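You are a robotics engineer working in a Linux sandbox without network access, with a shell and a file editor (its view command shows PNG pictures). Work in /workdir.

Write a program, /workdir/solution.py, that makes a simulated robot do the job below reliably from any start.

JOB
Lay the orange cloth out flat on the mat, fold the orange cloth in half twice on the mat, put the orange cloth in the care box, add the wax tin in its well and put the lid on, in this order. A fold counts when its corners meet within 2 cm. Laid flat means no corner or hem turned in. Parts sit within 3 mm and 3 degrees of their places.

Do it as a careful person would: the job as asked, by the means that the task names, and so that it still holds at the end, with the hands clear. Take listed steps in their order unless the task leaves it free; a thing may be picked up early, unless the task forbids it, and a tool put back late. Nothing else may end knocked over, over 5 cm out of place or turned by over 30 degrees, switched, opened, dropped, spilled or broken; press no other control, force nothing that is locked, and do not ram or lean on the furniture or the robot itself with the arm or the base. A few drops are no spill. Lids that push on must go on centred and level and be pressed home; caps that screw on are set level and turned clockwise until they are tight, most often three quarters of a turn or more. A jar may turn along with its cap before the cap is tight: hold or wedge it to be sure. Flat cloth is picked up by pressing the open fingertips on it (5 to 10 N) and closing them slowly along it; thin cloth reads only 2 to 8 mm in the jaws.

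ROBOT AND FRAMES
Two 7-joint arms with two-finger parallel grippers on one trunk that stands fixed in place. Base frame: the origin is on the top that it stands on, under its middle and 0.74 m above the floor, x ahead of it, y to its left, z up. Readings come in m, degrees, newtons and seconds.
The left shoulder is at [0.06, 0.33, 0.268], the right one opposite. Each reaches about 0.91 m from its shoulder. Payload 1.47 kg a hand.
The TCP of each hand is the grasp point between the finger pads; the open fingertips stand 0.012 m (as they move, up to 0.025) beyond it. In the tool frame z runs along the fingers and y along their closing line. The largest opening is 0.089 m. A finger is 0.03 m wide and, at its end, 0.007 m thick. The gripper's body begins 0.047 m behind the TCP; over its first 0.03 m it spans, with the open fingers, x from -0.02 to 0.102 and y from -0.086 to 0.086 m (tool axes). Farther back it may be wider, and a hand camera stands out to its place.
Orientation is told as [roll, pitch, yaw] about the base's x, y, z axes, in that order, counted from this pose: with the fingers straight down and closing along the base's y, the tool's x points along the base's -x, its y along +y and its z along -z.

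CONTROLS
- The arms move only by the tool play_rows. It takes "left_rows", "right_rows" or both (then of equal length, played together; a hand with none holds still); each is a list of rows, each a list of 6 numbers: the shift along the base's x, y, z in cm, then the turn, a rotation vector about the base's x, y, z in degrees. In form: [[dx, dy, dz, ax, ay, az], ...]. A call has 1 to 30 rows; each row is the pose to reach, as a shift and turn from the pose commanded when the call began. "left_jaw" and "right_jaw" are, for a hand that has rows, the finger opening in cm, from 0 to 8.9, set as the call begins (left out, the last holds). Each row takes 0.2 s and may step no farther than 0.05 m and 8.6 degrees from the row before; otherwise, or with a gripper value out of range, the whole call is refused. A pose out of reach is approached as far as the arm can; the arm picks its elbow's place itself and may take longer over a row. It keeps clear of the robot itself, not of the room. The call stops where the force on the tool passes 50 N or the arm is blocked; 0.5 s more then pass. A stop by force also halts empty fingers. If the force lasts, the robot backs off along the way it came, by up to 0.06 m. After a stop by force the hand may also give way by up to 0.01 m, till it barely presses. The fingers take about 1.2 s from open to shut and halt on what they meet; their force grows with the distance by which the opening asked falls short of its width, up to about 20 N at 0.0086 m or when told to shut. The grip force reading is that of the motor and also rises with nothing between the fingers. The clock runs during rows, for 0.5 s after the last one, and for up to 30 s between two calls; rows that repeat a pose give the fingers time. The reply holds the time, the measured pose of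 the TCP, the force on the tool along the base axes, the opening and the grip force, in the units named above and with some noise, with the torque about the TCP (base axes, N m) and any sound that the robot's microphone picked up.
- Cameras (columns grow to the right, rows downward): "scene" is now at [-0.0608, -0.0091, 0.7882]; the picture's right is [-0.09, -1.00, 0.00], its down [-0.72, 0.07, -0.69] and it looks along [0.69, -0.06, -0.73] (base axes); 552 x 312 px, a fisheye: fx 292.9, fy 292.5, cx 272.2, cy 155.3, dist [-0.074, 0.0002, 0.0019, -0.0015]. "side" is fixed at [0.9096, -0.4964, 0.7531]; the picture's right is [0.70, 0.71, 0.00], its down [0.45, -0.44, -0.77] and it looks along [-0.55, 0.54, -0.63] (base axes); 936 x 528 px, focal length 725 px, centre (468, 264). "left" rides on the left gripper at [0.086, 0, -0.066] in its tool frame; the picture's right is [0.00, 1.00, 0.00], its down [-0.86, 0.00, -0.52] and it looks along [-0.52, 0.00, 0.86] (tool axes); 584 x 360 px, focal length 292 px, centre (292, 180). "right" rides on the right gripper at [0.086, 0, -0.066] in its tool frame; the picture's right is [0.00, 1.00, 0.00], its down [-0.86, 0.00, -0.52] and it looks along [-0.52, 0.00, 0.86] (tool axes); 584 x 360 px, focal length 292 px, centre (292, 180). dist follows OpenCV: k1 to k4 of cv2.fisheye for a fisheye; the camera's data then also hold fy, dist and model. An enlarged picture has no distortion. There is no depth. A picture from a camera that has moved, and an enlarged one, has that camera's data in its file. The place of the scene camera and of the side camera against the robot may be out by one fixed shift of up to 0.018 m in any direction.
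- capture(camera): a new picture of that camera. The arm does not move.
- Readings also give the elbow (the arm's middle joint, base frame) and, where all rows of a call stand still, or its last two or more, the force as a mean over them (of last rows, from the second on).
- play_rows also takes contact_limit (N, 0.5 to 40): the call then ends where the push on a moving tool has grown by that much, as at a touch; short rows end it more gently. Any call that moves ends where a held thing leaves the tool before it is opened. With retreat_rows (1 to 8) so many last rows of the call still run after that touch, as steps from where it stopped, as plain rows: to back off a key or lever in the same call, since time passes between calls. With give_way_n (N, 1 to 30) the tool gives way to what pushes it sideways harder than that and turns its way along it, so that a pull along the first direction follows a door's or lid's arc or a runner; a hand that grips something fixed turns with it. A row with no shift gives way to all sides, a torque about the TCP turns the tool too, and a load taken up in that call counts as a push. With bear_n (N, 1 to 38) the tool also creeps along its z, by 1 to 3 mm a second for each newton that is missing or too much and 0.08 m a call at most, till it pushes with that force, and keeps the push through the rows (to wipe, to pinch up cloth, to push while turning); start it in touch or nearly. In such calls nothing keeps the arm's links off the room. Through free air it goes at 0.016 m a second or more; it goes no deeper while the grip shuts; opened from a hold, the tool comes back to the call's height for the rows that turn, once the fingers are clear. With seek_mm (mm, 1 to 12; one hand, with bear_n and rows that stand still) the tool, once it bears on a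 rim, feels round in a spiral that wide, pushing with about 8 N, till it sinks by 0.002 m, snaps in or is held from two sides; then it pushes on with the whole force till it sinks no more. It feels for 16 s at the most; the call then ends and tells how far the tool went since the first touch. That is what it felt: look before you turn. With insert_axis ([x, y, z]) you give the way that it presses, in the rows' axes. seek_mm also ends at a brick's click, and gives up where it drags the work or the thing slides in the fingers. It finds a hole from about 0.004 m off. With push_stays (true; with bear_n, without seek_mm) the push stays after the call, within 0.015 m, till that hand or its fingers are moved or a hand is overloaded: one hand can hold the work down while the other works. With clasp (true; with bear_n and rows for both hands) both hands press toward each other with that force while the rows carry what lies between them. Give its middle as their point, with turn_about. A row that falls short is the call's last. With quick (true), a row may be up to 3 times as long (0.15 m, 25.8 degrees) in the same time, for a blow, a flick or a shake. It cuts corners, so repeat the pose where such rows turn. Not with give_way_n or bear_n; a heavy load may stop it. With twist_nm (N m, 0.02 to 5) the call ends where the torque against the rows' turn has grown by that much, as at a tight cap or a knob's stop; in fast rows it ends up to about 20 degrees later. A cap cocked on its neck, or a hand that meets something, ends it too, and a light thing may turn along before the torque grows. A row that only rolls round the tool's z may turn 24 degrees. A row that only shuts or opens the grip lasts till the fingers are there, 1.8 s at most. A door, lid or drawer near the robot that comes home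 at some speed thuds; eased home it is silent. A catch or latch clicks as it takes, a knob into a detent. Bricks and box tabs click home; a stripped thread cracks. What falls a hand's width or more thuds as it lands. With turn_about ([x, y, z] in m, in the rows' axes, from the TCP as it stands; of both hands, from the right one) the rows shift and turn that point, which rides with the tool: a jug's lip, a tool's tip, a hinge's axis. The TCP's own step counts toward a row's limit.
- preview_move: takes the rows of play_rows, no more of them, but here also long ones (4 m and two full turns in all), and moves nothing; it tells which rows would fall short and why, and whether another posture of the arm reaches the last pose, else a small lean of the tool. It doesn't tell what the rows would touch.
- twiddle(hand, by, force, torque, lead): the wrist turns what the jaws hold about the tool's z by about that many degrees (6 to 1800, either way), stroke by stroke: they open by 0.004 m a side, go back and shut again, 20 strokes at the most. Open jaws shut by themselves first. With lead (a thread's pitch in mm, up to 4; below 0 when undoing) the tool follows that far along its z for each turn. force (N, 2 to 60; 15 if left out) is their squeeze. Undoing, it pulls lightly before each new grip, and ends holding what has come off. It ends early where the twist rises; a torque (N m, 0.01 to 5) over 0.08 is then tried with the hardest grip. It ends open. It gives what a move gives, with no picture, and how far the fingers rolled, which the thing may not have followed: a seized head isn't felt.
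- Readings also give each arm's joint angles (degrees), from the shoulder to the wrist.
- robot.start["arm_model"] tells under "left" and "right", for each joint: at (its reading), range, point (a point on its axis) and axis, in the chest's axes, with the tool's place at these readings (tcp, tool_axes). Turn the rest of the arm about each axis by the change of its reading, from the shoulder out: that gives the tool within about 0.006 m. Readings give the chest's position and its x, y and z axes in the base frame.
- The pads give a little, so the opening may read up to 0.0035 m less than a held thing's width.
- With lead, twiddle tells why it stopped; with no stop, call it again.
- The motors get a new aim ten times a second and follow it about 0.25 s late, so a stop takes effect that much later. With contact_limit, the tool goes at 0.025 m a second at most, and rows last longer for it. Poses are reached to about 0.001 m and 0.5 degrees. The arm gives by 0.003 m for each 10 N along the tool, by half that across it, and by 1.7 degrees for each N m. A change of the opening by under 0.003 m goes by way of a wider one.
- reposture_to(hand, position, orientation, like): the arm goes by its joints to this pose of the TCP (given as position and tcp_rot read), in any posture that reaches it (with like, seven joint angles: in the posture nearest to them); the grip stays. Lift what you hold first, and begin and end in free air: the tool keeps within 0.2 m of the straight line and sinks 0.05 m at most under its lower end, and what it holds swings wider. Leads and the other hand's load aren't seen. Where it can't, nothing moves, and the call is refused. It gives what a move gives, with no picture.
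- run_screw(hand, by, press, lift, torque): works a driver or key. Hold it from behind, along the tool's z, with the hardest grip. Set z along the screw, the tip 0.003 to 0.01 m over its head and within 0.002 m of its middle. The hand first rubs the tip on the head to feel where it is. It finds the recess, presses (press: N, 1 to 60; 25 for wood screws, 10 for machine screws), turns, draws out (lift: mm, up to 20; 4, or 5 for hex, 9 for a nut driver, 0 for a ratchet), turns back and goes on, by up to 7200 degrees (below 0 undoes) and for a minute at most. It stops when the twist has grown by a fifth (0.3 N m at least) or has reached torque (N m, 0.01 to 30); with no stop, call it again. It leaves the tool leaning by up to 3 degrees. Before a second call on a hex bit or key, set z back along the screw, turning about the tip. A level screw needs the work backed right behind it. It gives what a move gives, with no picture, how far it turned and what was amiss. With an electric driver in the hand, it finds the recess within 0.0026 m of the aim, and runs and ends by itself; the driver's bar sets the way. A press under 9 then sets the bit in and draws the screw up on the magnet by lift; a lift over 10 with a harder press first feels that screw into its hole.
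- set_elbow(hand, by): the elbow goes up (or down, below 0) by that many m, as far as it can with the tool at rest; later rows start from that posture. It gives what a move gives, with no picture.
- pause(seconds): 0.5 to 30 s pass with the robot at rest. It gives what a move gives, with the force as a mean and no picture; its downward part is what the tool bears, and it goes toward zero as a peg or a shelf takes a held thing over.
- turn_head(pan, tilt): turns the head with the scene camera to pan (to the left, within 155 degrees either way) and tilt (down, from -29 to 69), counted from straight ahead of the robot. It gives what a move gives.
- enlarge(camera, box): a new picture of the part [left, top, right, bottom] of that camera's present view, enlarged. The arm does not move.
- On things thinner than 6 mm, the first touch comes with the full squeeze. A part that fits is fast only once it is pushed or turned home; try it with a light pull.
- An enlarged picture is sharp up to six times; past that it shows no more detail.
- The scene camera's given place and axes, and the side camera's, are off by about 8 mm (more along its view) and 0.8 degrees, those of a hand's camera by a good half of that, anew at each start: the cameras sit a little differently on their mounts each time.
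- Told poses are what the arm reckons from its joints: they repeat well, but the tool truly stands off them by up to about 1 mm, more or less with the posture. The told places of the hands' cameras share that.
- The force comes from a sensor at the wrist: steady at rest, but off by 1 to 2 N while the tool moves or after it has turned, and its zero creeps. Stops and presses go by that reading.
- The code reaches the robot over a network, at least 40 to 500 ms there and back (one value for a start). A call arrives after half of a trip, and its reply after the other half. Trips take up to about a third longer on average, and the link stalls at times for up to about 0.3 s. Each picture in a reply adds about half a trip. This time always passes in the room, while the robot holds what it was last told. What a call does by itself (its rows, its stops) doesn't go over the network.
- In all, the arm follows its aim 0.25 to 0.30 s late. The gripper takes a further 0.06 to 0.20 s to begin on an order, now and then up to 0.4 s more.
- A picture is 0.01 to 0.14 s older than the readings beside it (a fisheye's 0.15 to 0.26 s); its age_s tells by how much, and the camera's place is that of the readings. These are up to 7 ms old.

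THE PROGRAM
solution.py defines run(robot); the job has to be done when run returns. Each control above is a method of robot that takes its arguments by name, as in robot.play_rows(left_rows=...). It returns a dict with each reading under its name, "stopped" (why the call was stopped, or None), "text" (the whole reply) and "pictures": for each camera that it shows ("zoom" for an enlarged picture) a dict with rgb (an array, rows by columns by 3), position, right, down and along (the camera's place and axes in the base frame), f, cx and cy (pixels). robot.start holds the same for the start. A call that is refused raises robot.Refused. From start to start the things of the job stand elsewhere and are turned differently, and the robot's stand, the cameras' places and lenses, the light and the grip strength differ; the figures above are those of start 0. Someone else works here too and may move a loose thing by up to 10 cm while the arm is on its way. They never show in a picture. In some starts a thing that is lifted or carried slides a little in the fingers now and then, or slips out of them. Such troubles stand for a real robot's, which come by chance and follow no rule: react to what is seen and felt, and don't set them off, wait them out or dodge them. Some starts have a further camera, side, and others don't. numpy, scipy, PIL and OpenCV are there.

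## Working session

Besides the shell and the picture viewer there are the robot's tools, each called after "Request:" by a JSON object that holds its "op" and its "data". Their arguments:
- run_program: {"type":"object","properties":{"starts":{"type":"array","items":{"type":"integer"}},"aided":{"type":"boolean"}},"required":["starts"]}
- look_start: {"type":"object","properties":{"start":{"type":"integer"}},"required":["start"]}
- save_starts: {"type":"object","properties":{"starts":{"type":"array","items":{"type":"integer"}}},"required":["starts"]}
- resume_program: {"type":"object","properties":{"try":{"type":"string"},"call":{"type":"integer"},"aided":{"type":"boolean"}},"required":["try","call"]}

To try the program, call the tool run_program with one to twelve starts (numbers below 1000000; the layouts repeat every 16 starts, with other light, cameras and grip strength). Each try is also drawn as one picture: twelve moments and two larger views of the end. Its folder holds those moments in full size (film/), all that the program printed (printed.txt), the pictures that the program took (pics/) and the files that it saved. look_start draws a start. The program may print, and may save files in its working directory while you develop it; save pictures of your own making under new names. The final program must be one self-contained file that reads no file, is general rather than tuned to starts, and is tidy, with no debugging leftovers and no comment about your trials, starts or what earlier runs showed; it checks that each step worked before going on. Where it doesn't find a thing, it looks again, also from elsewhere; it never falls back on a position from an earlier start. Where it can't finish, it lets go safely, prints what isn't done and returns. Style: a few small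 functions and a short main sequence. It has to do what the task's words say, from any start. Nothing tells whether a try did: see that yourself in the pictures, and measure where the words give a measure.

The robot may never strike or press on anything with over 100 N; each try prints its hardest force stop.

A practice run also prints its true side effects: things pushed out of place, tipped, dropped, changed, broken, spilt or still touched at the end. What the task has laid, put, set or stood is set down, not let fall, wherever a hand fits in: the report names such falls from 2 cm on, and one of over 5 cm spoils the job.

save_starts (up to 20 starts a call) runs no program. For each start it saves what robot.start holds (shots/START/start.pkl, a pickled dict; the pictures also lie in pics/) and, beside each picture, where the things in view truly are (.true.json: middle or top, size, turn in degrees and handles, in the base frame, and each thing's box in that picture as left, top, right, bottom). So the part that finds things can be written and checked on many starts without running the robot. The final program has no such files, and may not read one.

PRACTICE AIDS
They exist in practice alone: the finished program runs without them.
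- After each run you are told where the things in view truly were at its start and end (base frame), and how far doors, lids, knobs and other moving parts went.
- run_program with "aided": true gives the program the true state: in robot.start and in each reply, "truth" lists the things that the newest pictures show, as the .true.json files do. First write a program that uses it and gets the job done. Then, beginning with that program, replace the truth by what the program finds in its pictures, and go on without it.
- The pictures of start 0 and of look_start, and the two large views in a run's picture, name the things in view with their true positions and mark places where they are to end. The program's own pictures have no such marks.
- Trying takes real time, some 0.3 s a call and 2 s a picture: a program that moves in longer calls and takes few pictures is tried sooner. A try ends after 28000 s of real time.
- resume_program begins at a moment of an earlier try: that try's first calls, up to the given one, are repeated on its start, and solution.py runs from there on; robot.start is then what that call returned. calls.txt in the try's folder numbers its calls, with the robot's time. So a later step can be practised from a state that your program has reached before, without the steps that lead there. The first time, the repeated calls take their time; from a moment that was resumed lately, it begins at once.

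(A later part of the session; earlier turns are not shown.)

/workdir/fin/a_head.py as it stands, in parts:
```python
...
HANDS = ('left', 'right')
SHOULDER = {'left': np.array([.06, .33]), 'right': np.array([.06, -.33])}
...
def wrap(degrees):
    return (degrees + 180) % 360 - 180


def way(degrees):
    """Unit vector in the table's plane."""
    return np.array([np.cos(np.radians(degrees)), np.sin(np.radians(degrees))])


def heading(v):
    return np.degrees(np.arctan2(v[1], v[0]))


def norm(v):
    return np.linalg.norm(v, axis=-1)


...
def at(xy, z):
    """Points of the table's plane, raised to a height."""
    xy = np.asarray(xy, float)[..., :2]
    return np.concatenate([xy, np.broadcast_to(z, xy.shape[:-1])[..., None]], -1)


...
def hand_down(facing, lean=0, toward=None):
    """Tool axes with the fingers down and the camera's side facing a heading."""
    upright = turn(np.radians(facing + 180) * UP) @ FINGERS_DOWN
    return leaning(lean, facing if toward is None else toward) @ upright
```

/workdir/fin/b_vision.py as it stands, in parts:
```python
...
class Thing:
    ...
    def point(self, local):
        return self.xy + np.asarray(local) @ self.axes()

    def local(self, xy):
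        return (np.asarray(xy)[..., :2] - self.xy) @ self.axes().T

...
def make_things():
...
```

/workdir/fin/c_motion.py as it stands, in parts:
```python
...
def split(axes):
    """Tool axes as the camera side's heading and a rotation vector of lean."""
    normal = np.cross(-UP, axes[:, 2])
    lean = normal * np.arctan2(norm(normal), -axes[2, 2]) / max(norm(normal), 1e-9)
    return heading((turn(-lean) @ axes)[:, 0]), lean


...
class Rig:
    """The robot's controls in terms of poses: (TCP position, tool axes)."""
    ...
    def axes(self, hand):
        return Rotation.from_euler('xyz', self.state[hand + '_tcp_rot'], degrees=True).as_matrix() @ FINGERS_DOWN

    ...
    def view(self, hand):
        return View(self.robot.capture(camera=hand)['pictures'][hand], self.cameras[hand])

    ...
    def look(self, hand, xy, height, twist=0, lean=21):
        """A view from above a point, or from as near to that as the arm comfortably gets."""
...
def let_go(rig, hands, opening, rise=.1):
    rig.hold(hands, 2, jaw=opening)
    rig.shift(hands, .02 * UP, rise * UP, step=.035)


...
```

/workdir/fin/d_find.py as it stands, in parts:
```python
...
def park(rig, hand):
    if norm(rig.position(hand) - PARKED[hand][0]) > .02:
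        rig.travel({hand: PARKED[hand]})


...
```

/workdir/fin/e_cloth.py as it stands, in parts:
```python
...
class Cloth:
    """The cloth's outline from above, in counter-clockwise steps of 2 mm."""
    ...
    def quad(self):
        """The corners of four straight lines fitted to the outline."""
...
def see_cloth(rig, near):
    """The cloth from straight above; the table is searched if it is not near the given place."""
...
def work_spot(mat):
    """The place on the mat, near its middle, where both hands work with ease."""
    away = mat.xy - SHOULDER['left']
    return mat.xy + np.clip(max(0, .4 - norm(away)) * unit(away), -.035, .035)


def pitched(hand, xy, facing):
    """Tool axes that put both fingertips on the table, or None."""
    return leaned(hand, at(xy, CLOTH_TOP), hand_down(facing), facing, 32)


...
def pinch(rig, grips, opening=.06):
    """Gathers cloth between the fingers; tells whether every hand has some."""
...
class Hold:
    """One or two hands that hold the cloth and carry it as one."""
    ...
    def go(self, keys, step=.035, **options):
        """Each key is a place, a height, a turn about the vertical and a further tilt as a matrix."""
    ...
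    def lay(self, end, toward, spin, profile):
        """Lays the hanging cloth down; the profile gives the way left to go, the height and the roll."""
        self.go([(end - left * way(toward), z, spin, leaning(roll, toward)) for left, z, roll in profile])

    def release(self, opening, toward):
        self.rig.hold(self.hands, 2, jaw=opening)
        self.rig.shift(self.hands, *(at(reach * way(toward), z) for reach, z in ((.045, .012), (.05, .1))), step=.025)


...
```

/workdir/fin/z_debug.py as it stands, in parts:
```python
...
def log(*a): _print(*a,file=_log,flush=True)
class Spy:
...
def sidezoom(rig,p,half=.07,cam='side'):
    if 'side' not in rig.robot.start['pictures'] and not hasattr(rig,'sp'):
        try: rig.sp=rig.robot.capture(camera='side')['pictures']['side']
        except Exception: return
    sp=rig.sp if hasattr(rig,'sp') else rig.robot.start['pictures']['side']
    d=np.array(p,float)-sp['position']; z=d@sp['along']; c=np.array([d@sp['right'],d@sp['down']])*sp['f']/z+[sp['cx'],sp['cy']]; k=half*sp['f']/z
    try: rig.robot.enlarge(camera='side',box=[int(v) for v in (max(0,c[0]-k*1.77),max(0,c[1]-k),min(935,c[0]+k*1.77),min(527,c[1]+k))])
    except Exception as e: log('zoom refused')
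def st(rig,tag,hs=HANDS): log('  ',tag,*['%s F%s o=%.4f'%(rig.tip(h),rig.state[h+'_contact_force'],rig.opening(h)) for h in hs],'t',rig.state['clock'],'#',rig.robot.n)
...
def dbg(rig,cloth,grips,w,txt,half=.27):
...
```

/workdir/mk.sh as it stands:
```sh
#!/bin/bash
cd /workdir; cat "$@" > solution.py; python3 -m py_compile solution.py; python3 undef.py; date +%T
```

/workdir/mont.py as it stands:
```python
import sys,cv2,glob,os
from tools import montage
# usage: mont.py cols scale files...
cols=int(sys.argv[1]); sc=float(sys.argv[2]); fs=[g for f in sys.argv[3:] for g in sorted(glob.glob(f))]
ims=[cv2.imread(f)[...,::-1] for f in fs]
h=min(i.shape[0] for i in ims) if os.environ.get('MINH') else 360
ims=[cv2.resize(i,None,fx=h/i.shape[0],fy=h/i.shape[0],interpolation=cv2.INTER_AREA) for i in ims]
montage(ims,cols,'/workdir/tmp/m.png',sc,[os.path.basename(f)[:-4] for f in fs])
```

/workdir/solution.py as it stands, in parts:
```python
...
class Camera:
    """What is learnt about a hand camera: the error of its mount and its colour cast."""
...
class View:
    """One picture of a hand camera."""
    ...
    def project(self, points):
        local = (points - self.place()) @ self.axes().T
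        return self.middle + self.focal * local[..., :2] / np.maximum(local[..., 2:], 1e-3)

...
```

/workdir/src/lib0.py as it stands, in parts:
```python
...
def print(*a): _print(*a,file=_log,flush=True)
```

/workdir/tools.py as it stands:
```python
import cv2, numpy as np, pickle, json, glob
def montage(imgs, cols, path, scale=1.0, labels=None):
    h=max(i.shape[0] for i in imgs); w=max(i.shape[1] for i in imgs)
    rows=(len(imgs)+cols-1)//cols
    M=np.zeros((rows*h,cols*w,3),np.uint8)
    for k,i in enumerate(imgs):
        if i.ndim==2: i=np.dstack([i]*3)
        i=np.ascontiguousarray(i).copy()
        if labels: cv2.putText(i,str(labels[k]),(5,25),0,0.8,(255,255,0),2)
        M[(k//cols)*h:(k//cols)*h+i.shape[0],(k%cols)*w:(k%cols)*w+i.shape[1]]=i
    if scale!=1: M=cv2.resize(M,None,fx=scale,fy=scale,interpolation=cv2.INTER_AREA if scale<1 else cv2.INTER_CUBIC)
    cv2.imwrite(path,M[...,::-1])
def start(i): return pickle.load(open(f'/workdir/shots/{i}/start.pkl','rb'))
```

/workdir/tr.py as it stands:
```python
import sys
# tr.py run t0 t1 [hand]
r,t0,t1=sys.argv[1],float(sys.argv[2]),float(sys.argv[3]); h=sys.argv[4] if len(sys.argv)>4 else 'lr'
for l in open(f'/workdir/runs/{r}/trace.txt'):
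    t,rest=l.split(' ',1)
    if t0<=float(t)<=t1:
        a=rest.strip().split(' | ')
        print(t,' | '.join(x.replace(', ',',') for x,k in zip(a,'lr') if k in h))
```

View /workdir/tmp/m.png

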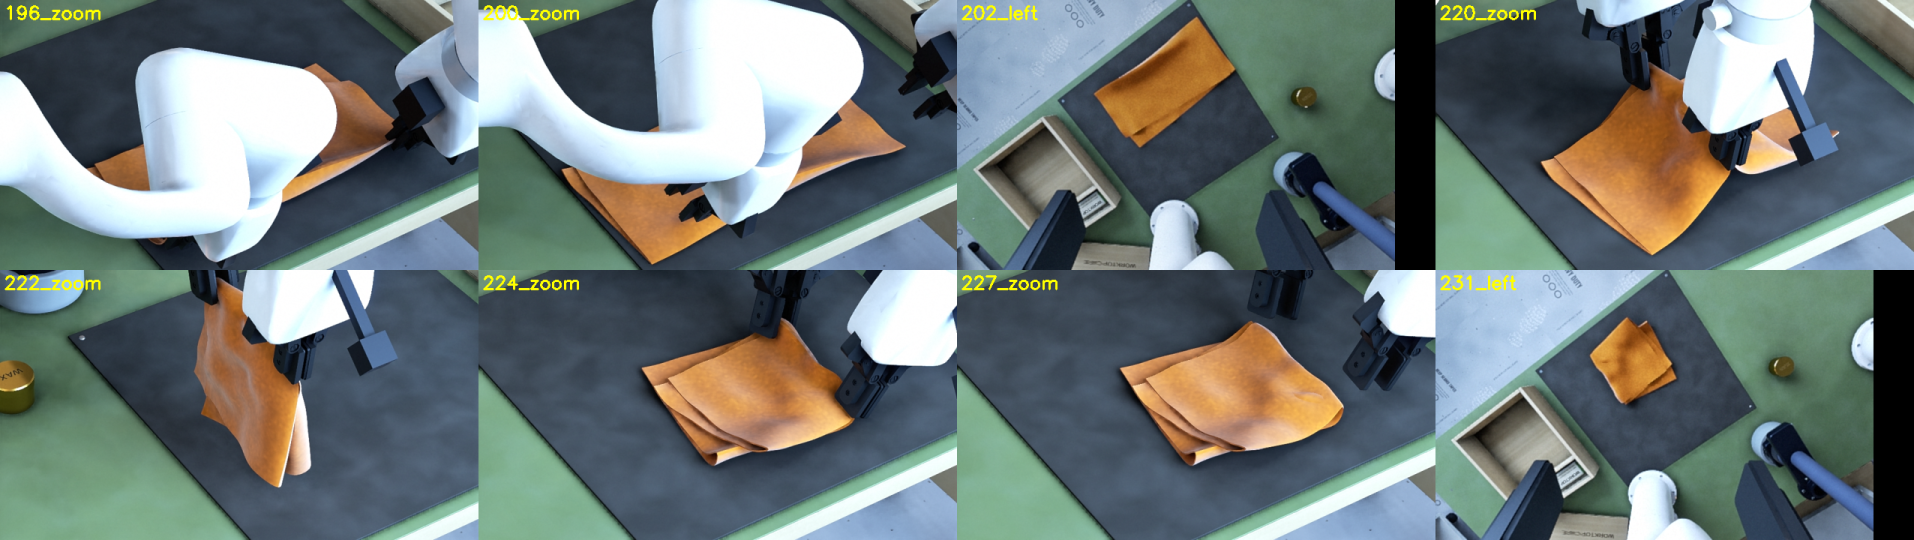

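```bash
cd /workdir && cat > fin/e_fold.py <<'E'
# ---------------------------------------------------------------- folding and packing the cloth

BAY, BOX_FLOOR = np.array([0, -.029]), .005
P = dict(off1=.0055, in1=.016, near_in=.019, near_pitch=22, far_in=.02, far_pitch=0, off2=.002, grip_in=.035)


def middles(cloth, line):
    """The middles of the two opposite sides that follow each other along a heading."""
    corners = cloth.quad()
    halves = (corners + np.roll(corners, 1, 0)) / 2
    ahead = np.argmax((halves - np.roll(halves, 2, 0)) @ way(line))
    return halves[ahead - 2], halves[ahead]


def fold(rig, grips, end, toward):
    """Lifts the cloth by its middle line, so that the halves hang together, and lays it down toward a heading."""
    if not pinch(rig, grips):
        return False
    hold = Hold(rig, HANDS)
    spin = wrap(toward + 90 - hold.line + 90) % 180 - 90
    hold.go([(hold.middle, .06, 0, np.eye(3)), (hold.middle, .16, 0, np.eye(3)),
             (end - .2 * way(toward), .17, spin, np.eye(3))], .03); st(rig, 'hang'); gaps(rig, 'hang'); peek(rig, at(end - .2 * way(toward), .09))
    hold.lay(end, toward, spin, ((.195, .135, -5), (.13, .1, -15), (.06, .05, -25), (0, .016, -30))); gaps(rig, 'down')
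    hold.release(.02, toward)
    return True


def folding_spot(mat):
    """Where on the mat the half-folded cloth lies best for both hands."""
    room = mat.half - .005 - abs(mat.axes()) @ [.08, .15]
    return mat.point(np.clip(mat.local([.37, .12]), -room, room))


def fold_once(rig, cloth, mat):
    """The first fold; the lower half is left a little longer, so that a fingertip can get at both layers."""
    right, left = middles(cloth, mat.yaw)
    line = heading(left - right)
    places = {'left': left - P['in1'] * way(line), 'right': right + P['in1'] * way(line)}
    grips = {hand: (xy + P['off1'] * way(line + 90), pitched(hand, xy, line)) for hand, xy in places.items()}
    dbg(rig, cloth, grips, .06, 'fold 1')
    return fold(rig, grips, folding_spot(mat) + [.06, 0], 0)


def fold_again(rig, cloth, mat):
    """The second fold; the hands lean apart to leave each other room."""
    near, far = middles(cloth, 0)
    line = heading(far - near)
    aside = P['off2'] * way(line - 90)
    grips = {'left': (far - P['far_in'] * way(line) + aside, hand_down(line, -P['far_pitch'])),
             'right': (near + P['near_in'] * way(line) + aside, hand_down(line + 180, -P['near_pitch']))}
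    dbg(rig, cloth, grips, .06, 'fold 2', .17)
    return fold(rig, grips, folding_spot(mat) + [0, .075], 90)


def pack(rig, cloth, box):
    """Takes the folded cloth by the corner where both folds meet and lays it along the bay's diagonal."""
    corners = cloth.quad()
    corner = corners[np.argmax(corners.sum(1))]
    outward = heading(corner - cloth.middle)
    xy = corner - P['grip_in'] * way(outward)
    bay = box.point(BAY)
    toward = min(box.yaw + np.array([45, 135, 225, 315]),
                 key=lambda side: max(norm(bay + reach * way(side) - SHOULDER['left']) for reach in (-.1, .07)) + abs(wrap(side - 60)) / 500)
    grips = {'left': (xy, pitched('left', xy, outward))}
    dbg(rig, cloth, grips, .07, 'pack %d' % toward, .17)
    park(rig, 'right')
    if not pinch(rig, grips, .07):
        return False
    hold = Hold(rig, ['left'], upright=True)
    spin = wrap(toward - outward)
    hold.go([(xy - .02 * way(outward), .05, 0, np.eye(3)), (xy - .1 * way(outward), .14, 0, np.eye(3)),
             (xy - .13 * way(outward), .27, 0, np.eye(3)), (bay - .11 * way(toward), .27, spin, np.eye(3))], .03); st(rig, 'hang'); gaps(rig, 'hang'); peek(rig, at(bay - .11 * way(toward), .15))
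    hold.lay(bay + .075 * way(toward), toward, spin, ((.185, .2, 0), (.15, .16, -5), (.1, .11, -10), (.05, .06, -15), (0, .02, -15))); gaps(rig, 'down')
    let_go(rig, ['left'], .03)
    return True


E
cat >> fin/z_debug.py <<'E'
def gaps(rig,tag):
    rig.view('left'); t=rig.robot.truth.get('orange cloth')
    c=np.array(t['own_corners']); d=norm(c[:,None]-c)
    log('   gaps',tag,(c*1000).round().astype(int).tolist(),(d[np.triu_indices(4,1)]*1000).round().astype(int).tolist(),t['lies_open'],t['top_z'])
def peek(rig,p,half=.12):
    if PEEK: sidezoom(rig,p,half)
PEEK=True
def resumed(robot,matpose,mount=None,green=None,boxpose=None):
    rig=Rig(Spy(robot)); mat,box,lid,tin=make_things(); mat.pose=np.array(matpose,float)
    if mount: rig.cameras['left'].mount=np.array(mount)
    if green: rig.cameras['left'].greens=[np.array(green)]*5
    if boxpose: box.pose=np.array(boxpose,float)
    rig.hold(HANDS,1)
    return rig,mat,box,lid,tin
E
head -4 runs/031_start5/log.txt | grep '^mat'; grep '^mat' runs/029_start2/log.txt runs/027_start12/log.txt runs/027_start4/log.txt; tail -3 runs/031_start5/calls.txt | cut -c1-150
cat > src/h1.py <<'E'
MOVES=10
def run(robot):
    import re
    rig,mat,box,lid,tin=resumed(robot,*ARGS)
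    cloth=see_cloth(rig,work_spot(mat)); gaps(rig,'flat')
    fold_once(rig,cloth,mat)
    cloth=see_cloth(rig,folding_spot(mat)); gaps(rig,'HALF')
    fold_again(rig,cloth,mat)
    cloth=see_cloth(rig,folding_spot(mat)); gaps(rig,'QUARTER')
    pack(rig,cloth,box)
    v=rig.look('left',box.xy,.42); gaps(rig,'BOX'); dbg(rig,Cloth(v,box.xy),{},0,'box',.17)
E
```

```text
mat [0.40342497395367566, 0.06334770574161734, 44.955450990906314] [0.002773539071871512, 0.0006657641912284672, -0.004901361888304247, 0.0012954562769696483, 0.0023281237456489177, -0.004058381161848381] [-0.3198716640472412, -0.1625521332025528] box [0.65, 0.2550000000000001, 42.0] lid [0.49, 0.5700000000000002, 18.0] tin [0.09500000000000003, -0.17999999999999994, 0.0]
runs/029_start2/log.txt:mat [ 0.4037  0.0631 45.0512] [0.005664192035128406, -0.007566140236286268, -0.005552788110696251, -0.0016801150307973803, -0.0018914124915085386, -0.011453841843165924] [-0.2594 -0.1975]
runs/027_start12/log.txt:mat [ 0.2893  0.1298 89.9603] [-0.005097271915630307, -0.00011943278515236503, -0.006551101827568116, -0.0002336598944521434, 0.00392998570687188, 0.003299362554698965] [-0.2694 -0.2165]
runs/027_start4/log.txt:mat [ 0.2909  0.1803 89.9398] [0.0054260987763750145, -0.002239898125160822, 0.002129201863754889, 0.0007133645610580128, 0.00010714655482372975, 0.0010660885019161605] [-0.3329 -0.2256]
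106 264.8 s play_rows
107 266.0 s set_elbow
108 266.2 s capture
```

```bash
cd /workdir && cat > mkres.py <<'E'
import re,glob,os
out={}
for f in sorted(glob.glob('/workdir/runs/*/log.txt')):
    s=open(f).read(); m=re.search(r'^mat (\[.*?\]) (\[.*?\]) (\[.*?\])',s,re.M)
    if not m: continue
    a=[[float(x) for x in re.findall(r'-?\d[\d.e-]*',g)] for g in m.groups()]
    import math
    c,si=math.cos(math.radians(a[0][2])),math.sin(math.radians(a[0][2]))
    a.append([a[0][0]+.325*c+.039*si,a[0][1]+.325*si-.039*c,a[0][2]])
    d=os.path.dirname(f)
    calls={int(l.split()[0]):float(l.split()[1]) for l in open(d+'/calls.txt') if re.match(r'\d+ [\d.]+ s',l)}
    for k in re.findall(r'call (\d+) t \d+ FLAT',s):
        out[calls[int(k)]]=[[round(x,5) for x in v] for v in a]; print(os.path.basename(d),k,calls[int(k)],a[0])
open('/workdir/src/args.py','w').write('ARGS=%r\n'%out)
E
python3 mkres.py; cat > src/h1.py <<'E'
MOVES=10
def run(robot):
    rig,mat,box,lid,tin=resumed(robot,*ARGS[min(ARGS,key=lambda t:abs(t-robot.start['clock']))])
    cloth=see_cloth(rig,work_spot(mat)); gaps(rig,'flat')
    fold_once(rig,cloth,mat)
    cloth=see_cloth(rig,folding_spot(mat)); gaps(rig,'HALF')
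    fold_again(rig,cloth,mat)
    cloth=see_cloth(rig,folding_spot(mat)); gaps(rig,'QUARTER')
    pack(rig,cloth,box)
    v=rig.look('left',box.xy,.42); gaps(rig,'BOX'); dbg(rig,Cloth(v,box.xy),{},0,'box',.17)
E
cat > mkh.sh <<'E'
./mk.sh fin/a_head.py fin/b_vision.py fin/c_motion.py fin/d_find.py fin/e_cloth.py fin/e_fold.py fin/z_debug.py src/args.py "$@"
E
chmod +x mkh.sh; ./mkh.sh src/h1.py
```

```text
027_start1 160 444.0 [0.4033, 0.0633, 45.0153]
027_start12 97 243.8 [0.2893, 0.1298, 89.9603]
029_start2 115 275.0 [0.4037, 0.0631, 45.0512]
031_start5 108 266.2 [0.40342497395367566, 0.06334770574161734, 44.955450990906314]
12:03:22
```

Request:
{"op": "resume_program", "data": {"try": "027_start12", "call": 97, "aided": true}}

```text
start 12: the program crashed; ended at 289 s after 25 calls; force stops 2, the hardest at 61 N; side effects: none; picture: runs/032_start12/film.png
truly, at the start (base frame, m): orange cloth middle [0.386, -0.185, 0.018], its own corners [[0.383, -0.314, 0.006], [0.408, -0.206, 0.001], [0.292, -0.121, 0.001], [0.496, -0.148, 0.001]], 31% lying open; mat top [0.29, 0.13, 0.003], turned 90.0 degrees; care box top [0.359, 0.455, 0.005], turned 90.0 degrees; wax tin middle [0.119, -0.134, 0.016], turned 64.0 degrees; box lid middle [-0.007, 0.561, 0.02], turned 158.0 degrees; care box middle [0.329, 0.455, 0.028], turned 90.0 degrees; oil flask middle [0.233, 0.424, 0.018], turned 90.0 degrees
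truly, at the end (base frame, m): orange cloth middle [0.369, 0.12, 0.005], its own corners [[0.301, 0.268, 0.007], [0.303, -0.028, 0.006], [0.301, -0.028, 0.004], [0.3, 0.269, 0.005]], 53% lying open; mat top [0.29, 0.13, 0.003], turned 90.0 degrees; care box top [0.359, 0.455, 0.005], turned 90.0 degrees; wax tin middle [0.119, -0.134, 0.016], turned 64.0 degrees; box lid middle [-0.007, 0.561, 0.02], turned 158.0 degrees; care box middle [0.329, 0.455, 0.028], turned 90.0 degrees; oil flask middle [0.233, 0.424, 0.018], turned 90.0 degrees
Traceback (most recent call last):
  File "solution.py", line 1036, in run
    fold_again(rig,cloth,mat)
    ~~~~~~~~~~^^^^^^^^^^^^^^^
  File "solution.py", line 937, in fold_again
    return fold(rig, grips, folding_spot(mat) + [0, .075], 90)
  File "solution.py", line 902, in fold
    if not pinch(rig, grips):
           ~~~~~^^^^^^^^^^^^
  File "solution.py", line 678, in pinch
    touch_down(rig, grips, opening, 9)
    ~~~~~~~~~~^^^^^^^^^^^^^^^^^^^^^^^^
  File "solution.py", line 663, in touch_down
    rig.travel(poses(.09), opening)
    ~~~~~~~~~~^^^^^^^^^^^^^^^^^^^^^
  File "solution.py", line 424, in travel
    self.expect(goals, stop)
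    ~~~~~~~~~~~^^^^^^^^^^^^^
  File "solution.py", line 438, in expect
    raise Trouble(f'the {hand} hand did not get to its place {stop}')
<run_path>.Trouble: the left hand did not get to its place stopped in row 25 (right hand): the force on the tool passed its limit at 61 N (the readings are from after the stop) (hand on the other arm); the commanded pose is now the measured one
```

Request:
{"op": "resume_program", "data": {"try": "031_start5", "call": 108, "aided": true}}

```text
start 5: the program ran to its end; ended at 379 s after 55 calls; force stops 0; side effects: none; picture: runs/033_start5/film.png
truly, at the start (base frame, m): orange cloth middle [0.236, -0.235, 0.024], its own corners [[0.205, -0.338, 0.001], [0.241, -0.246, 0.006], [0.192, -0.133, 0.001], [0.259, -0.289, 0.027]], 19% lying open; mat top [0.403, 0.064, 0.003], turned 45.0 degrees; care box top [0.681, 0.245, 0.005], turned 45.0 degrees; wax tin middle [0.091, -0.183, 0.016], turned 107.0 degrees; box lid middle [0.493, 0.57, 0.02], turned -161.0 degrees; oil flask middle [0.57, 0.312, 0.018], turned 45.0 degrees; care box middle [0.66, 0.266, 0.028], turned 45.0 degrees
truly, at the end (base frame, m): orange cloth middle [0.681, 0.26, 0.021], its own corners [[0.665, 0.164, 0.006], [0.649, 0.194, 0.006], [0.701, 0.163, 0.014], [0.669, 0.17, 0.009]], 24% lying open; mat top [0.403, 0.064, 0.003], turned 45.0 degrees; care box top [0.704, 0.255, 0.005], turned 46.0 degrees; wax tin middle [0.091, -0.183, 0.016], turned 107.0 degrees; box lid middle [0.493, 0.57, 0.02], turned -161.0 degrees; oil flask middle [0.592, 0.321, 0.018], turned 45.0 degrees; care box middle [0.683, 0.275, 0.028], turned 46.0 degrees
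```

```bash
cd /workdir; for r in runs/032_* runs/033_*; do echo == $r; grep -v 'elbow\|own' $r/log.txt | cut -c1-220; done; python3 mont.py 6 0.6 'runs/032_*/dbg*.png' 'runs/032_*/pics/*zoom.png' 'runs/033_*/dbg*.png' 'runs/033_*/pics/*zoom.png'
```

```text
== runs/032_start12
   gaps flat [[181, 242, 4], [186, -50, 4], [484, -48, 4], [479, 249, 4]] [292, 419, 298, 298, 419, 297] 1.0 0.008
#0 call 4 t 246 fold 1 share 1.020
   quad [0.2991 0.2946 0.2993 0.2993] [0.003  0.0022 0.0032 0.0024]
   STOP #10 260.5 stopped in row 1 (left hand): the force on the tool passed its limit at 50 N (the readings are from after the stop); the commanded
   pinch [0.3258 0.2304 0.0051] F[-0.2, -0.1, 0.9] o=0.0031 [ 0.3326 -0.0328  0.0048] F[0.2, -0.5, 2.2] o=0.0031 t 260.5 # 10
   hang [0.2306 0.2512 0.1687] F[-0.1, 0.0, -0.1] o=0.0031 [ 0.2294 -0.0114  0.1702] F[0.5, 0.1, 0.0] o=0.0027 t 263.2 # 11
   gaps hang [[213, 265, 40], [232, -25, 41], [240, -27, 39], [229, 266, 37]] [291, 293, 16, 8, 291, 293] 0.08 0.186
   gaps HALF [[301, 268, 7], [303, -28, 6], [301, -28, 4], [300, 269, 5]] [296, 296, 2, 3, 297, 297] 0.53 0.012
#1 call 24 t 283 fold 2 share 0.513
   STOP #25 288.7 stopped in row 25 (right hand): the force on the tool passed its limit at 61 N (the readings are from after the stop) (hand on the
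== runs/033_start5
   gaps flat [[209, 52, 4], [416, 263, 4], [623, 56, 4], [422, -152, 4]] [296, 414, 295, 293, 415, 289] 1.0 0.011
#0 call 4 t 268 fold 1 share 1.008
   quad [0.2933 0.3003 0.2924 0.299 ] [0.006  0.0027 0.0011 0.0059]
   pinch [0.5052 0.1509 0.0043] F[3.2, -2.7, 7.3] o=0.0028 [ 0.3252 -0.0352  0.0041] F[3.3, -4.0, 9.5] o=0.0024 t 284.1 # 9
   hang [0.2515 0.2258 0.1638] F[-0.1, 1.0, -0.8] o=0.0028 [ 0.2517 -0.0346  0.1661] F[-0.1, 0.1, 0.1] o=0.0024 t 288.7 # 10
   gaps hang [[248, -56, 41], [252, 239, 35], [254, 241, 33], [249, -52, 38]] [295, 297, 5, 3, 291, 293] 0.1 0.183
   gaps HALF [[330, -56, 6], [328, 240, 6], [326, 241, 4], [327, -56, 4]] [296, 297, 4, 3, 296, 297] 0.52 0.012
#1 call 22 t 306 fold 2 share 0.509
   pinch [0.4553 0.0915 0.0052] F[0.1, 4.0, 9.1] o=0.0092 [0.3459 0.0892 0.0103] F[0.5, -2.8, 9.3] o=0.0064 t 324.0 # 27
   hang [ 0.4471 -0.0324  0.1649] F[-0.1, -0.5, -0.5] o=0.0020 [ 0.3389 -0.0309  0.1647] F[0.2, 0.2, 0.0] o=0.0024 t 326.9 # 28
   gaps hang [[307, -36, 45], [330, -7, 32], [468, 35, 4], [395, -17, 8]] [39, 181, 97, 147, 70, 90] 0.16 0.175
   gaps QUARTER [[301, 61, 4], [323, 41, 8], [471, 36, 4], [431, -19, 4]] [30, 172, 153, 148, 124, 68] 0.37 0.044
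#2 call 40 t 348 pack 89 share 0.352
   pinch [0.4461 0.1512 0.0049] F[-0.8, -0.6, 8.3] o=0.0028 t 361.6 # 45
   hang [0.679  0.1362 0.2672] F[0.2, 0.7, -0.5] o=0.0028 [ 0.3002 -0.4494  0.2746] F[0.6, 0.0, -0.7] o=0.0200 t 367.0 # 46
   gaps hang [[661, 88, 152], [640, 154, 97], [678, 61, 147], [655, 75, 167]] [88, 32, 21, 112, 107, 34] 0.14 0.312
   gaps BOX [[665, 164, 6], [649, 194, 6], [701, 163, 14], [669, 170, 9]] [34, 37, 8, 61, 31, 33] 0.24 0.069
#3 call 55 t 378 box share 0.227
```

View /workdir/tmp/m.png

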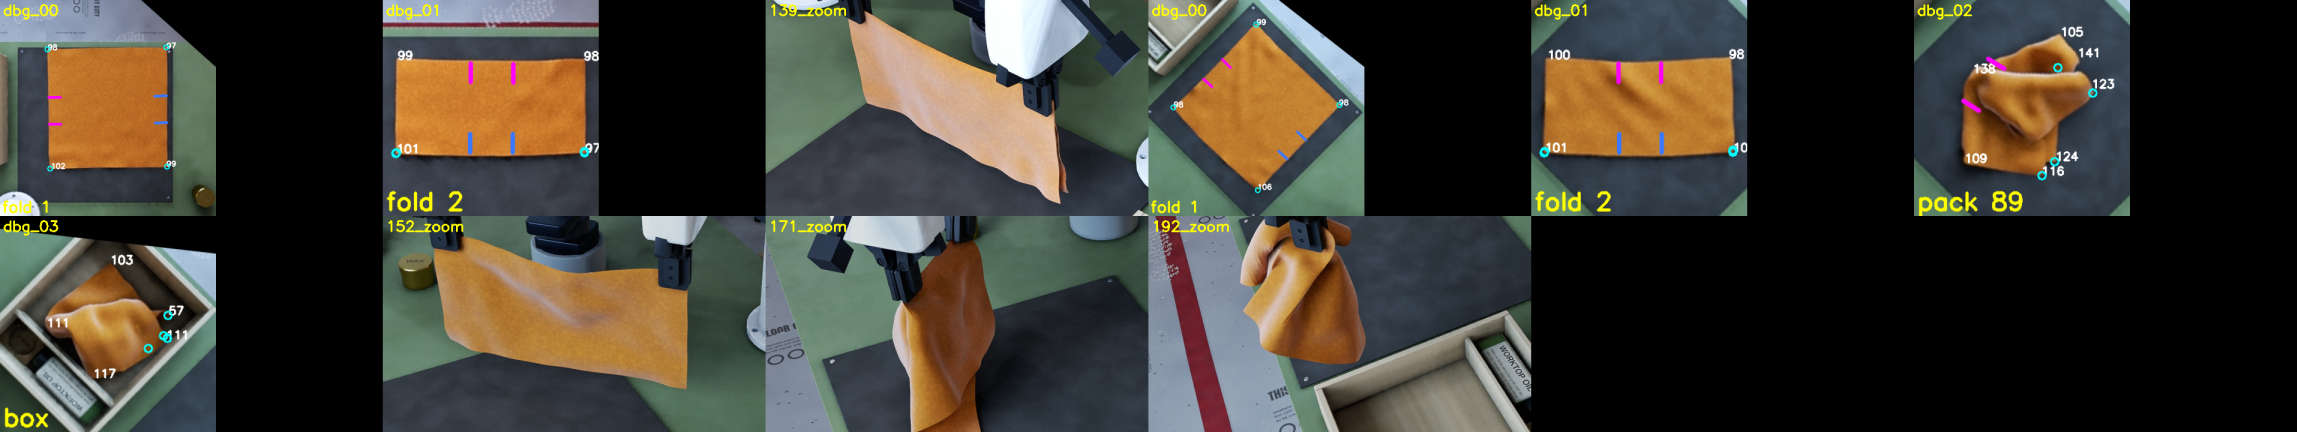

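```bash
cd /workdir; nproc; uptime; for r in runs/029_start0 runs/029_start13 runs/031_* runs/032_* runs/033_*; do echo $r $(stat -c %y $r/solution.py $r/pics/$(ls -tr $r/pics | head -1) $r/dbg_00.png $r/log.txt $r/film.png | cut -c12-19 | tr '\n' ' '); done; ps aux --sort=-%cpu | head -5 | cut -c1-160
```

```text
2
 12:33:45 up  6:22,  0 users,  load average: 0.02, 0.01, 0.00
runs/029_start0 09:43:17 00:00:00 09:44:12 09:53:40 00:00:00
runs/029_start13 09:43:53 00:00:00 09:44:44 09:54:15 00:00:00
runs/031_start0 10:18:41 00:00:00 10:19:30 10:29:52 00:00:00
runs/031_start10 10:18:40 00:00:00 10:19:31 10:32:02 00:00:00
runs/031_start13 10:18:40 00:00:00 10:19:31 10:30:21 00:00:00
runs/031_start4 10:18:40 00:00:00 10:19:19 10:30:02 00:00:00
runs/031_start5 10:18:39 00:00:00 10:19:30 10:25:27 00:00:00
runs/031_start9 10:18:39 00:00:00 10:19:18 10:26:31 00:00:00
runs/032_start12 12:05:46 00:00:00 12:15:10 12:16:52 00:00:00
runs/033_start5 12:17:57 00:00:00 12:27:40 12:33:02 00:00:00
USER       PID %CPU %MEM    VSZ   RSS TTY      STAT START   TIME COMMAND
root         1  0.3  0.3  65708 13300 ?        S<Ll 06:11   1:14 /process_api --firecracker-init --addr 0.0.0.0:2024 --max-ws-buffer-size 32768 --block-local-co
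root      5950  0.2  0.0      0     0 ?        I    11:53   0:05 [kdamond.0]
root      5860  0.0  0.0      0     0 ?        I    11:50   0:00 [kworker/0:1-events]
```

```bash
cd /workdir && python3 tr.py 032_start12 280 290 | cut -c1-300; python3 tr.py 033_start5 305 318 | cut -c1-300;  python3 tr.py 033_start5 366 374 l | cut -c1-200; ls runs/032_start12/film | tail -3; python3 mont.py 2 1.3 runs/032_start12/film/1[01]*.png
```

```text
281.3 [0.3261,0.1501,0.4437] [-0.1,26.0,145.9] F[0.0,0.0,-0.3] o0.0885 q[13.2,-49.2,10.7,128.7,13.7,74.5,-12.7] | [0.3013,-0.4503,0.3005] [0.1,-0.1,160.1] F[0.1,-0.1,0.2] o0.0195 q[-13.0,-42.6,-9.4,140.2,-6.6,82.1,0.8] #21
282.6 [0.3264,0.15,0.4427] [-0.2,26.0,145.9] F[0.2,0.1,-0.1] o0.0889 q[29.8,-47.9,2.3,129.2,2.7,72.7,-2.6] | [0.3013,-0.4503,0.3005] [0.1,-0.1,160.1] F[0.1,0.1,0.3] o0.0195 q[-13.0,-42.6,-9.4,140.2,-6.6,82.1,0.8] #22
288.7 [0.4013,0.1356,0.1477] [4.9,4.1,171.8] F[-1.0,0.9,-2.2] o0.0597 q[21.4,-11.8,7.0,145.2,7.0,41.2,14.9] | [0.3924,0.0115,0.1277] [8.5,-12.1,-32.6] F[0.5,-0.3,-1.3] o0.0608 q[36.5,3.7,12.2,133.8,-20.6,33.9,-83.4] #25
305.7 [0.3559,0.122,0.4427] [-0.2,26.0,144.9] F[0.2,0.0,0.0] o0.0883 q[30.0,-40.5,3.2,125.6,3.0,68.8,-2.6] | [0.3008,-0.4491,0.3006] [-0.2,0.1,160.0] F[0.0,0.0,0.0] o0.0196 q[-24.6,-42.2,-1.4,140.6,-0.7,81.6,-5.5] #20
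312.5 [0.4525,0.0901,0.1159] [0.3,-0.3,-179.7] F[0.0,-0.5,0.7] o0.0603 q[21.4,7.2,10.0,128.2,-1.2,44.7,32.5] | [0.3327,0.0896,0.1196] [0.3,-22.2,0.1] F[-0.5,0.4,0.3] o0.0596 q[35.4,10.5,27.7,127.9,-40.7,39.0,-86.5] #23
313.6 [0.4514,0.0906,0.0657] [-0.1,0.2,-179.7] F[0.1,-0.1,0.5] o0.0603 q[22.1,13.1,9.4,130.7,-3.9,36.4,34.8] | [0.3336,0.0894,0.0699] [-0.1,-21.7,0.3] F[-0.8,0.2,0.6] o0.0596 q[37.1,17.6,25.0,127.6,-49.4,35.4,-79.1] #24
315.9 [0.4519,0.09,0.0271] [-0.1,0.3,-179.7] F[-0.1,-0.2,0.0] o0.0603 q[22.7,18.6,8.5,131.1,-5.8,30.5,36.1] | [0.3333,0.089,0.0314] [-0.2,-22.2,0.8] F[-0.1,0.1,0.1] o0.0596 q[39.6,23.1,21.7,126.9,-57.7,32.7,-71.9] #25
317.6 [0.4528,0.089,0.0256] [-0.3,0.0,-179.7] F[-3.7,0.8,11.1] o0.0608 q[22.8,19.2,8.5,130.4,-5.8,30.9,36.2] | [0.3345,0.0901,0.0293] [-0.6,-22.2,0.9] F[-3.1,-2.7,10.3] o0.0608 q[39.7,23.8,21.7,126.3,-57.7,33.1,-72.1] #26
367.0 [0.6779,0.1365,0.2922] [2.6,-0.7,-90.4] F[0.2,0.7,-0.5] o0.0028 q[0.8,38.8,30.6,56.4,-19.1,86.4,115.4]
370.8 [0.6817,0.3262,0.0431] [0.2,-15.1,-90.2] F[-0.5,0.1,-0.6] o0.0028 q[-29.4,48.0,33.0,87.7,-11.3,51.2,91.4]
372.9 [0.6818,0.3265,0.0434] [0.0,-15.0,-90.1] F[2.1,-0.5,0.1] o0.0293 q[-29.2,48.1,32.8,87.4,-11.3,51.6,91.5]
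09_224s.png
10_251s.png
11_289s.png
```

View /workdir/tmp/m.png

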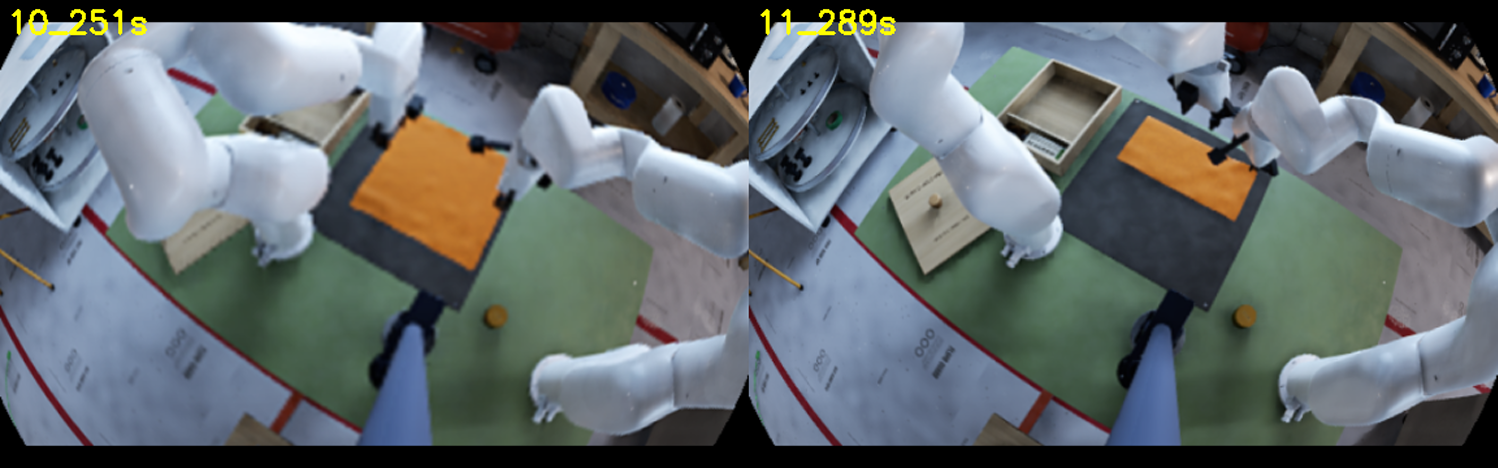

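```bash
cd /workdir && cat > tmp/t5.py <<'E'
import sys,glob,json,os; os.chdir('/workdir/tmp')
exec(open('/workdir/solution.py').read())
def load(f):
    j=json.load(open(f[:-4]+'.json')); j=dict(j); j['rgb']=cv2.imread(f)[...,::-1].copy(); return j
box=make_things()[1]; box.pose=np.array([.66,.266,45])
fs=sorted(glob.glob('/workdir/runs/033_start5/pics/*.png'))[-8:]
for k,f in enumerate(fs):
    v=View(load(f),Camera()); im=v.rgb.copy()
    uv=v.project(at(box.point(np.array([[1,1],[1,-1],[-1,-1],[-1,1]])*box.half),.056))
    cv2.polylines(im,[uv.round().astype(np.int32)],True,(255,0,255),1); cv2.imwrite('q_%s'%os.path.basename(f),im[...,::-1])
E
rm -f tmp/q_*; python3 tmp/t5.py; python3 mont.py 4 0.8 'tmp/q_*'
```

```text
(no output)
```

View /workdir/tmp/m.png

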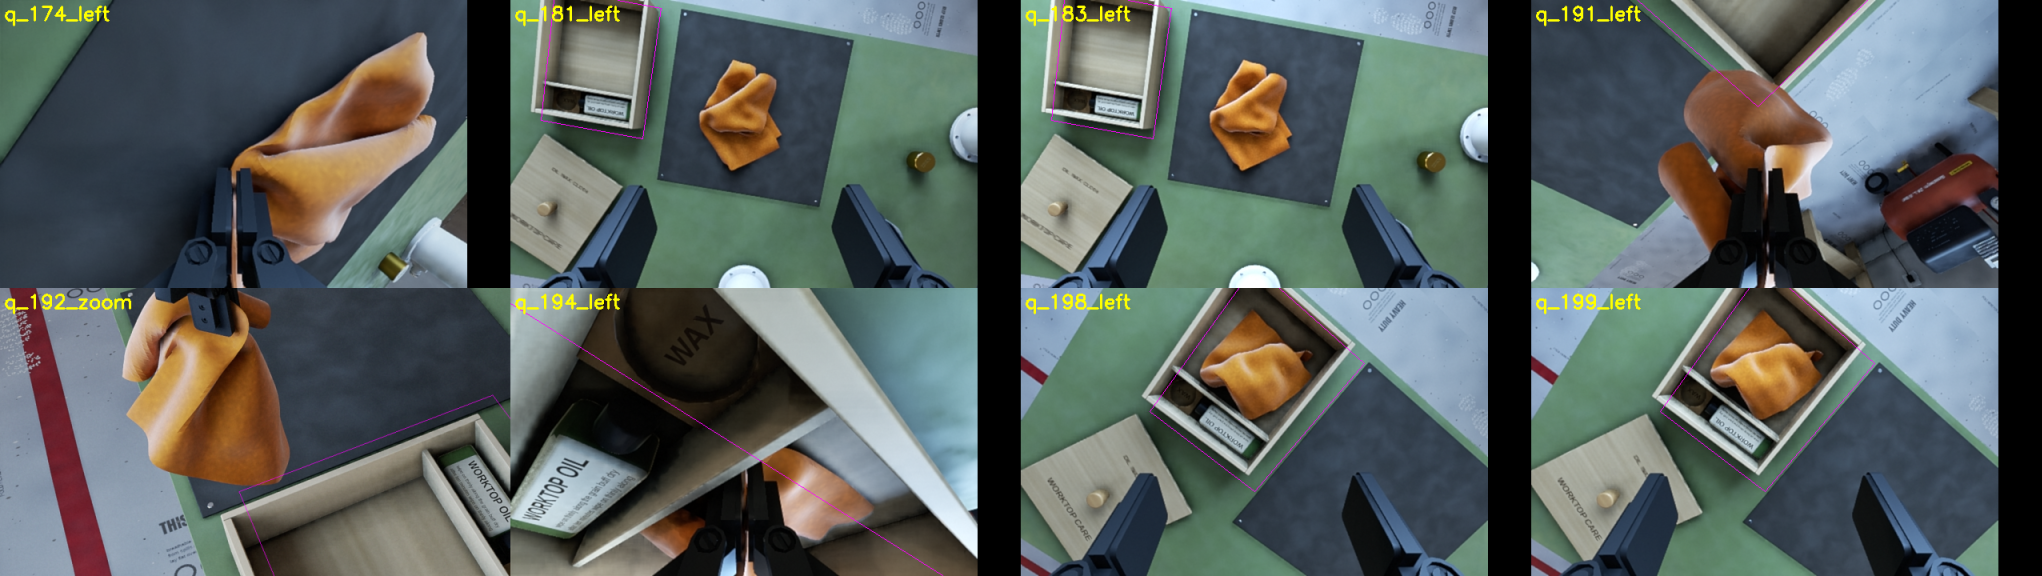

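```bash
cd /workdir && sed -i "s#^fs=.*#fs=sorted(glob.glob('/workdir/runs/031_start5/pics/*_left.png'))[5:]#" tmp/t5.py; rm -f tmp/q_*; python3 tmp/t5.py; python3 mont.py 5 0.6 'tmp/q_*'; python3 tr.py 031_start5 132 168 l | cut -c1-120
```

```text
132.5 [0.4436,0.2199,0.3317] [-0.1,-0.2,-138.8] F[-0.8,-0.6,0.0] o0.0032 q[0.6,-15.8,13.2,115.7,3.7,79.9,53.9]
136.0 [0.5869,0.0752,0.0407] [-0.3,0.3,-139.6] F[-2.7,0.2,4.4] o0.0032 q[13.0,36.7,14.9,99.2,-12.9,45.9,74.6]
138.7 [0.5871,0.074,0.0412] [-0.3,0.3,-139.5] F[0.1,0.1,-0.1] o0.0448 q[13.1,36.7,14.9,99.0,-12.9,46.1,74.7]
140.3 [0.5862,0.076,0.1388] [-0.3,0.3,-139.5] F[-0.1,0.0,-0.3] o0.0448 q[12.2,27.7,16.4,95.8,-9.3,57.9,72.3]
143.1 [0.5865,0.0758,0.1388] [-0.3,0.3,-139.5] F[0.0,0.1,0.1] o0.0448 q[12.2,27.8,16.4,95.7,-9.4,58.0,72.3]
146.0 [0.3608,0.0966,0.4428] [0.0,25.9,141.9] F[0.2,0.2,-0.3] o0.0883 q[18.6,-37.8,12.0,123.1,11.8,68.5,-10.1]
150.8 [0.4552,0.086,0.1174] [0.0,0.2,-84.5] F[0.2,1.5,-1.0] o0.0496 q[-7.3,10.1,39.8,127.0,-9.2,45.7,134.0]
152.1 [0.4543,0.0858,0.0674] [-0.1,-0.3,-85.2] F[0.0,1.4,-0.9] o0.0496 q[-7.5,17.4,39.3,129.0,-17.3,38.5,139.0]
154.4 [0.4552,0.0859,0.0293] [-0.1,-0.3,-84.8] F[-0.2,0.3,0.7] o0.0496 q[-3.7,23.1,34.6,129.0,-23.0,33.8,143.4]
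155.6 [0.4558,0.0859,0.0281] [-0.2,-0.3,-84.8] F[-2.8,3.3,11.4] o0.0508 q[-3.6,23.4,34.4,128.9,-23.2,33.7,143.4]
158.9 [0.4566,0.084,0.0298] [0.3,0.0,-84.7] F[-0.6,-0.2,9.0] o0.0 q[-2.9,23.1,34.0,128.7,-23.5,33.8,144.0]
161.3 [0.4568,0.0845,0.03] [0.5,-0.1,-84.7] F[-0.1,0.0,0.3] o0.05 q[-2.9,22.9,33.9,128.9,-23.4,33.5,143.9]
163.0 [0.4548,0.0857,0.1246] [0.0,-0.1,-84.7] F[0.1,0.1,-0.2] o0.05 q[-8.2,9.1,40.7,126.8,-8.1,46.5,133.0]
165.9 [0.4548,0.0857,0.1244] [0.0,0.0,-84.7] F[0.1,0.0,0.0] o0.05 q[-8.2,9.2,40.7,126.8,-8.2,46.6,133.0]
```

View /workdir/tmp/m.png

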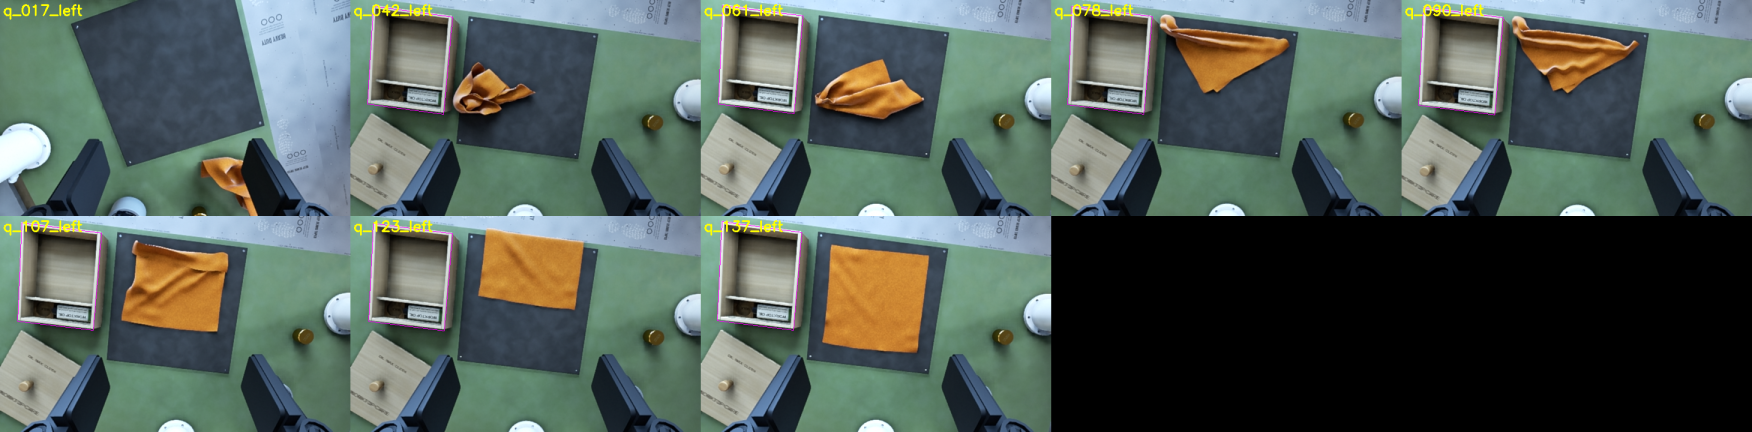

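```bash
cd /workdir && sed -i "s#^fs=.*#fs=sorted(glob.glob('/workdir/runs/033_start5/pics/*_left.png'))[1:8]+['/workdir/runs/033_start5/pics/181_left.png']#" tmp/t5.py; rm -f tmp/q_*; python3 tmp/t5.py; python3 mont.py 4 0.7 'tmp/q_*'; python3 tr.py 033_start5 288 300 l | cut -c1-120; python3 tr.py 033_start5 326 340 l | cut -c1-120
```

```text
288.7 [0.2515,0.2259,0.1888] [0.0,-0.2,-89.6] F[-0.1,1.0,-0.8] o0.0028 q[9.3,-56.2,17.0,164.0,15.0,71.6,104.6]
292.4 [0.468,0.2245,0.0372] [-29.0,0.4,-89.7] F[-0.2,1.7,0.0] o0.0028 q[-1.1,30.0,14.1,110.0,-1.0,69.2,103.9]
294.4 [0.4676,0.2243,0.0374] [-29.4,0.5,-89.6] F[-0.2,1.9,0.2] o0.0196 q[-1.0,30.2,14.0,109.7,-1.0,69.7,104.0]
296.3 [0.5176,0.224,0.1375] [-29.1,0.4,-89.6] F[-0.4,1.6,0.0] o0.0196 q[0.0,29.4,13.1,92.2,-0.3,87.5,103.6]
326.9 [0.4471,-0.0324,0.1899] [0.1,-0.1,179.4] F[-0.1,-0.5,-0.5] o0.002 q[28.8,13.9,15.5,106.6,-4.1,60.1,45.4]
330.5 [0.4503,0.1818,0.0381] [29.5,0.8,179.7] F[-0.5,-1.5,-1.6] o0.002 q[0.0,11.7,11.9,141.5,55.2,32.8,-37.9]
332.4 [0.4503,0.1814,0.0383] [29.5,0.8,179.6] F[-0.1,-1.3,-1.6] o0.02 q[0.0,11.6,11.9,141.5,55.1,32.7,-37.8]
334.5 [0.4501,0.2318,0.1382] [29.4,0.8,179.7] F[-0.2,-1.3,-1.9] o0.02 q[-4.9,-4.8,6.1,141.2,40.5,50.1,-27.8]
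```

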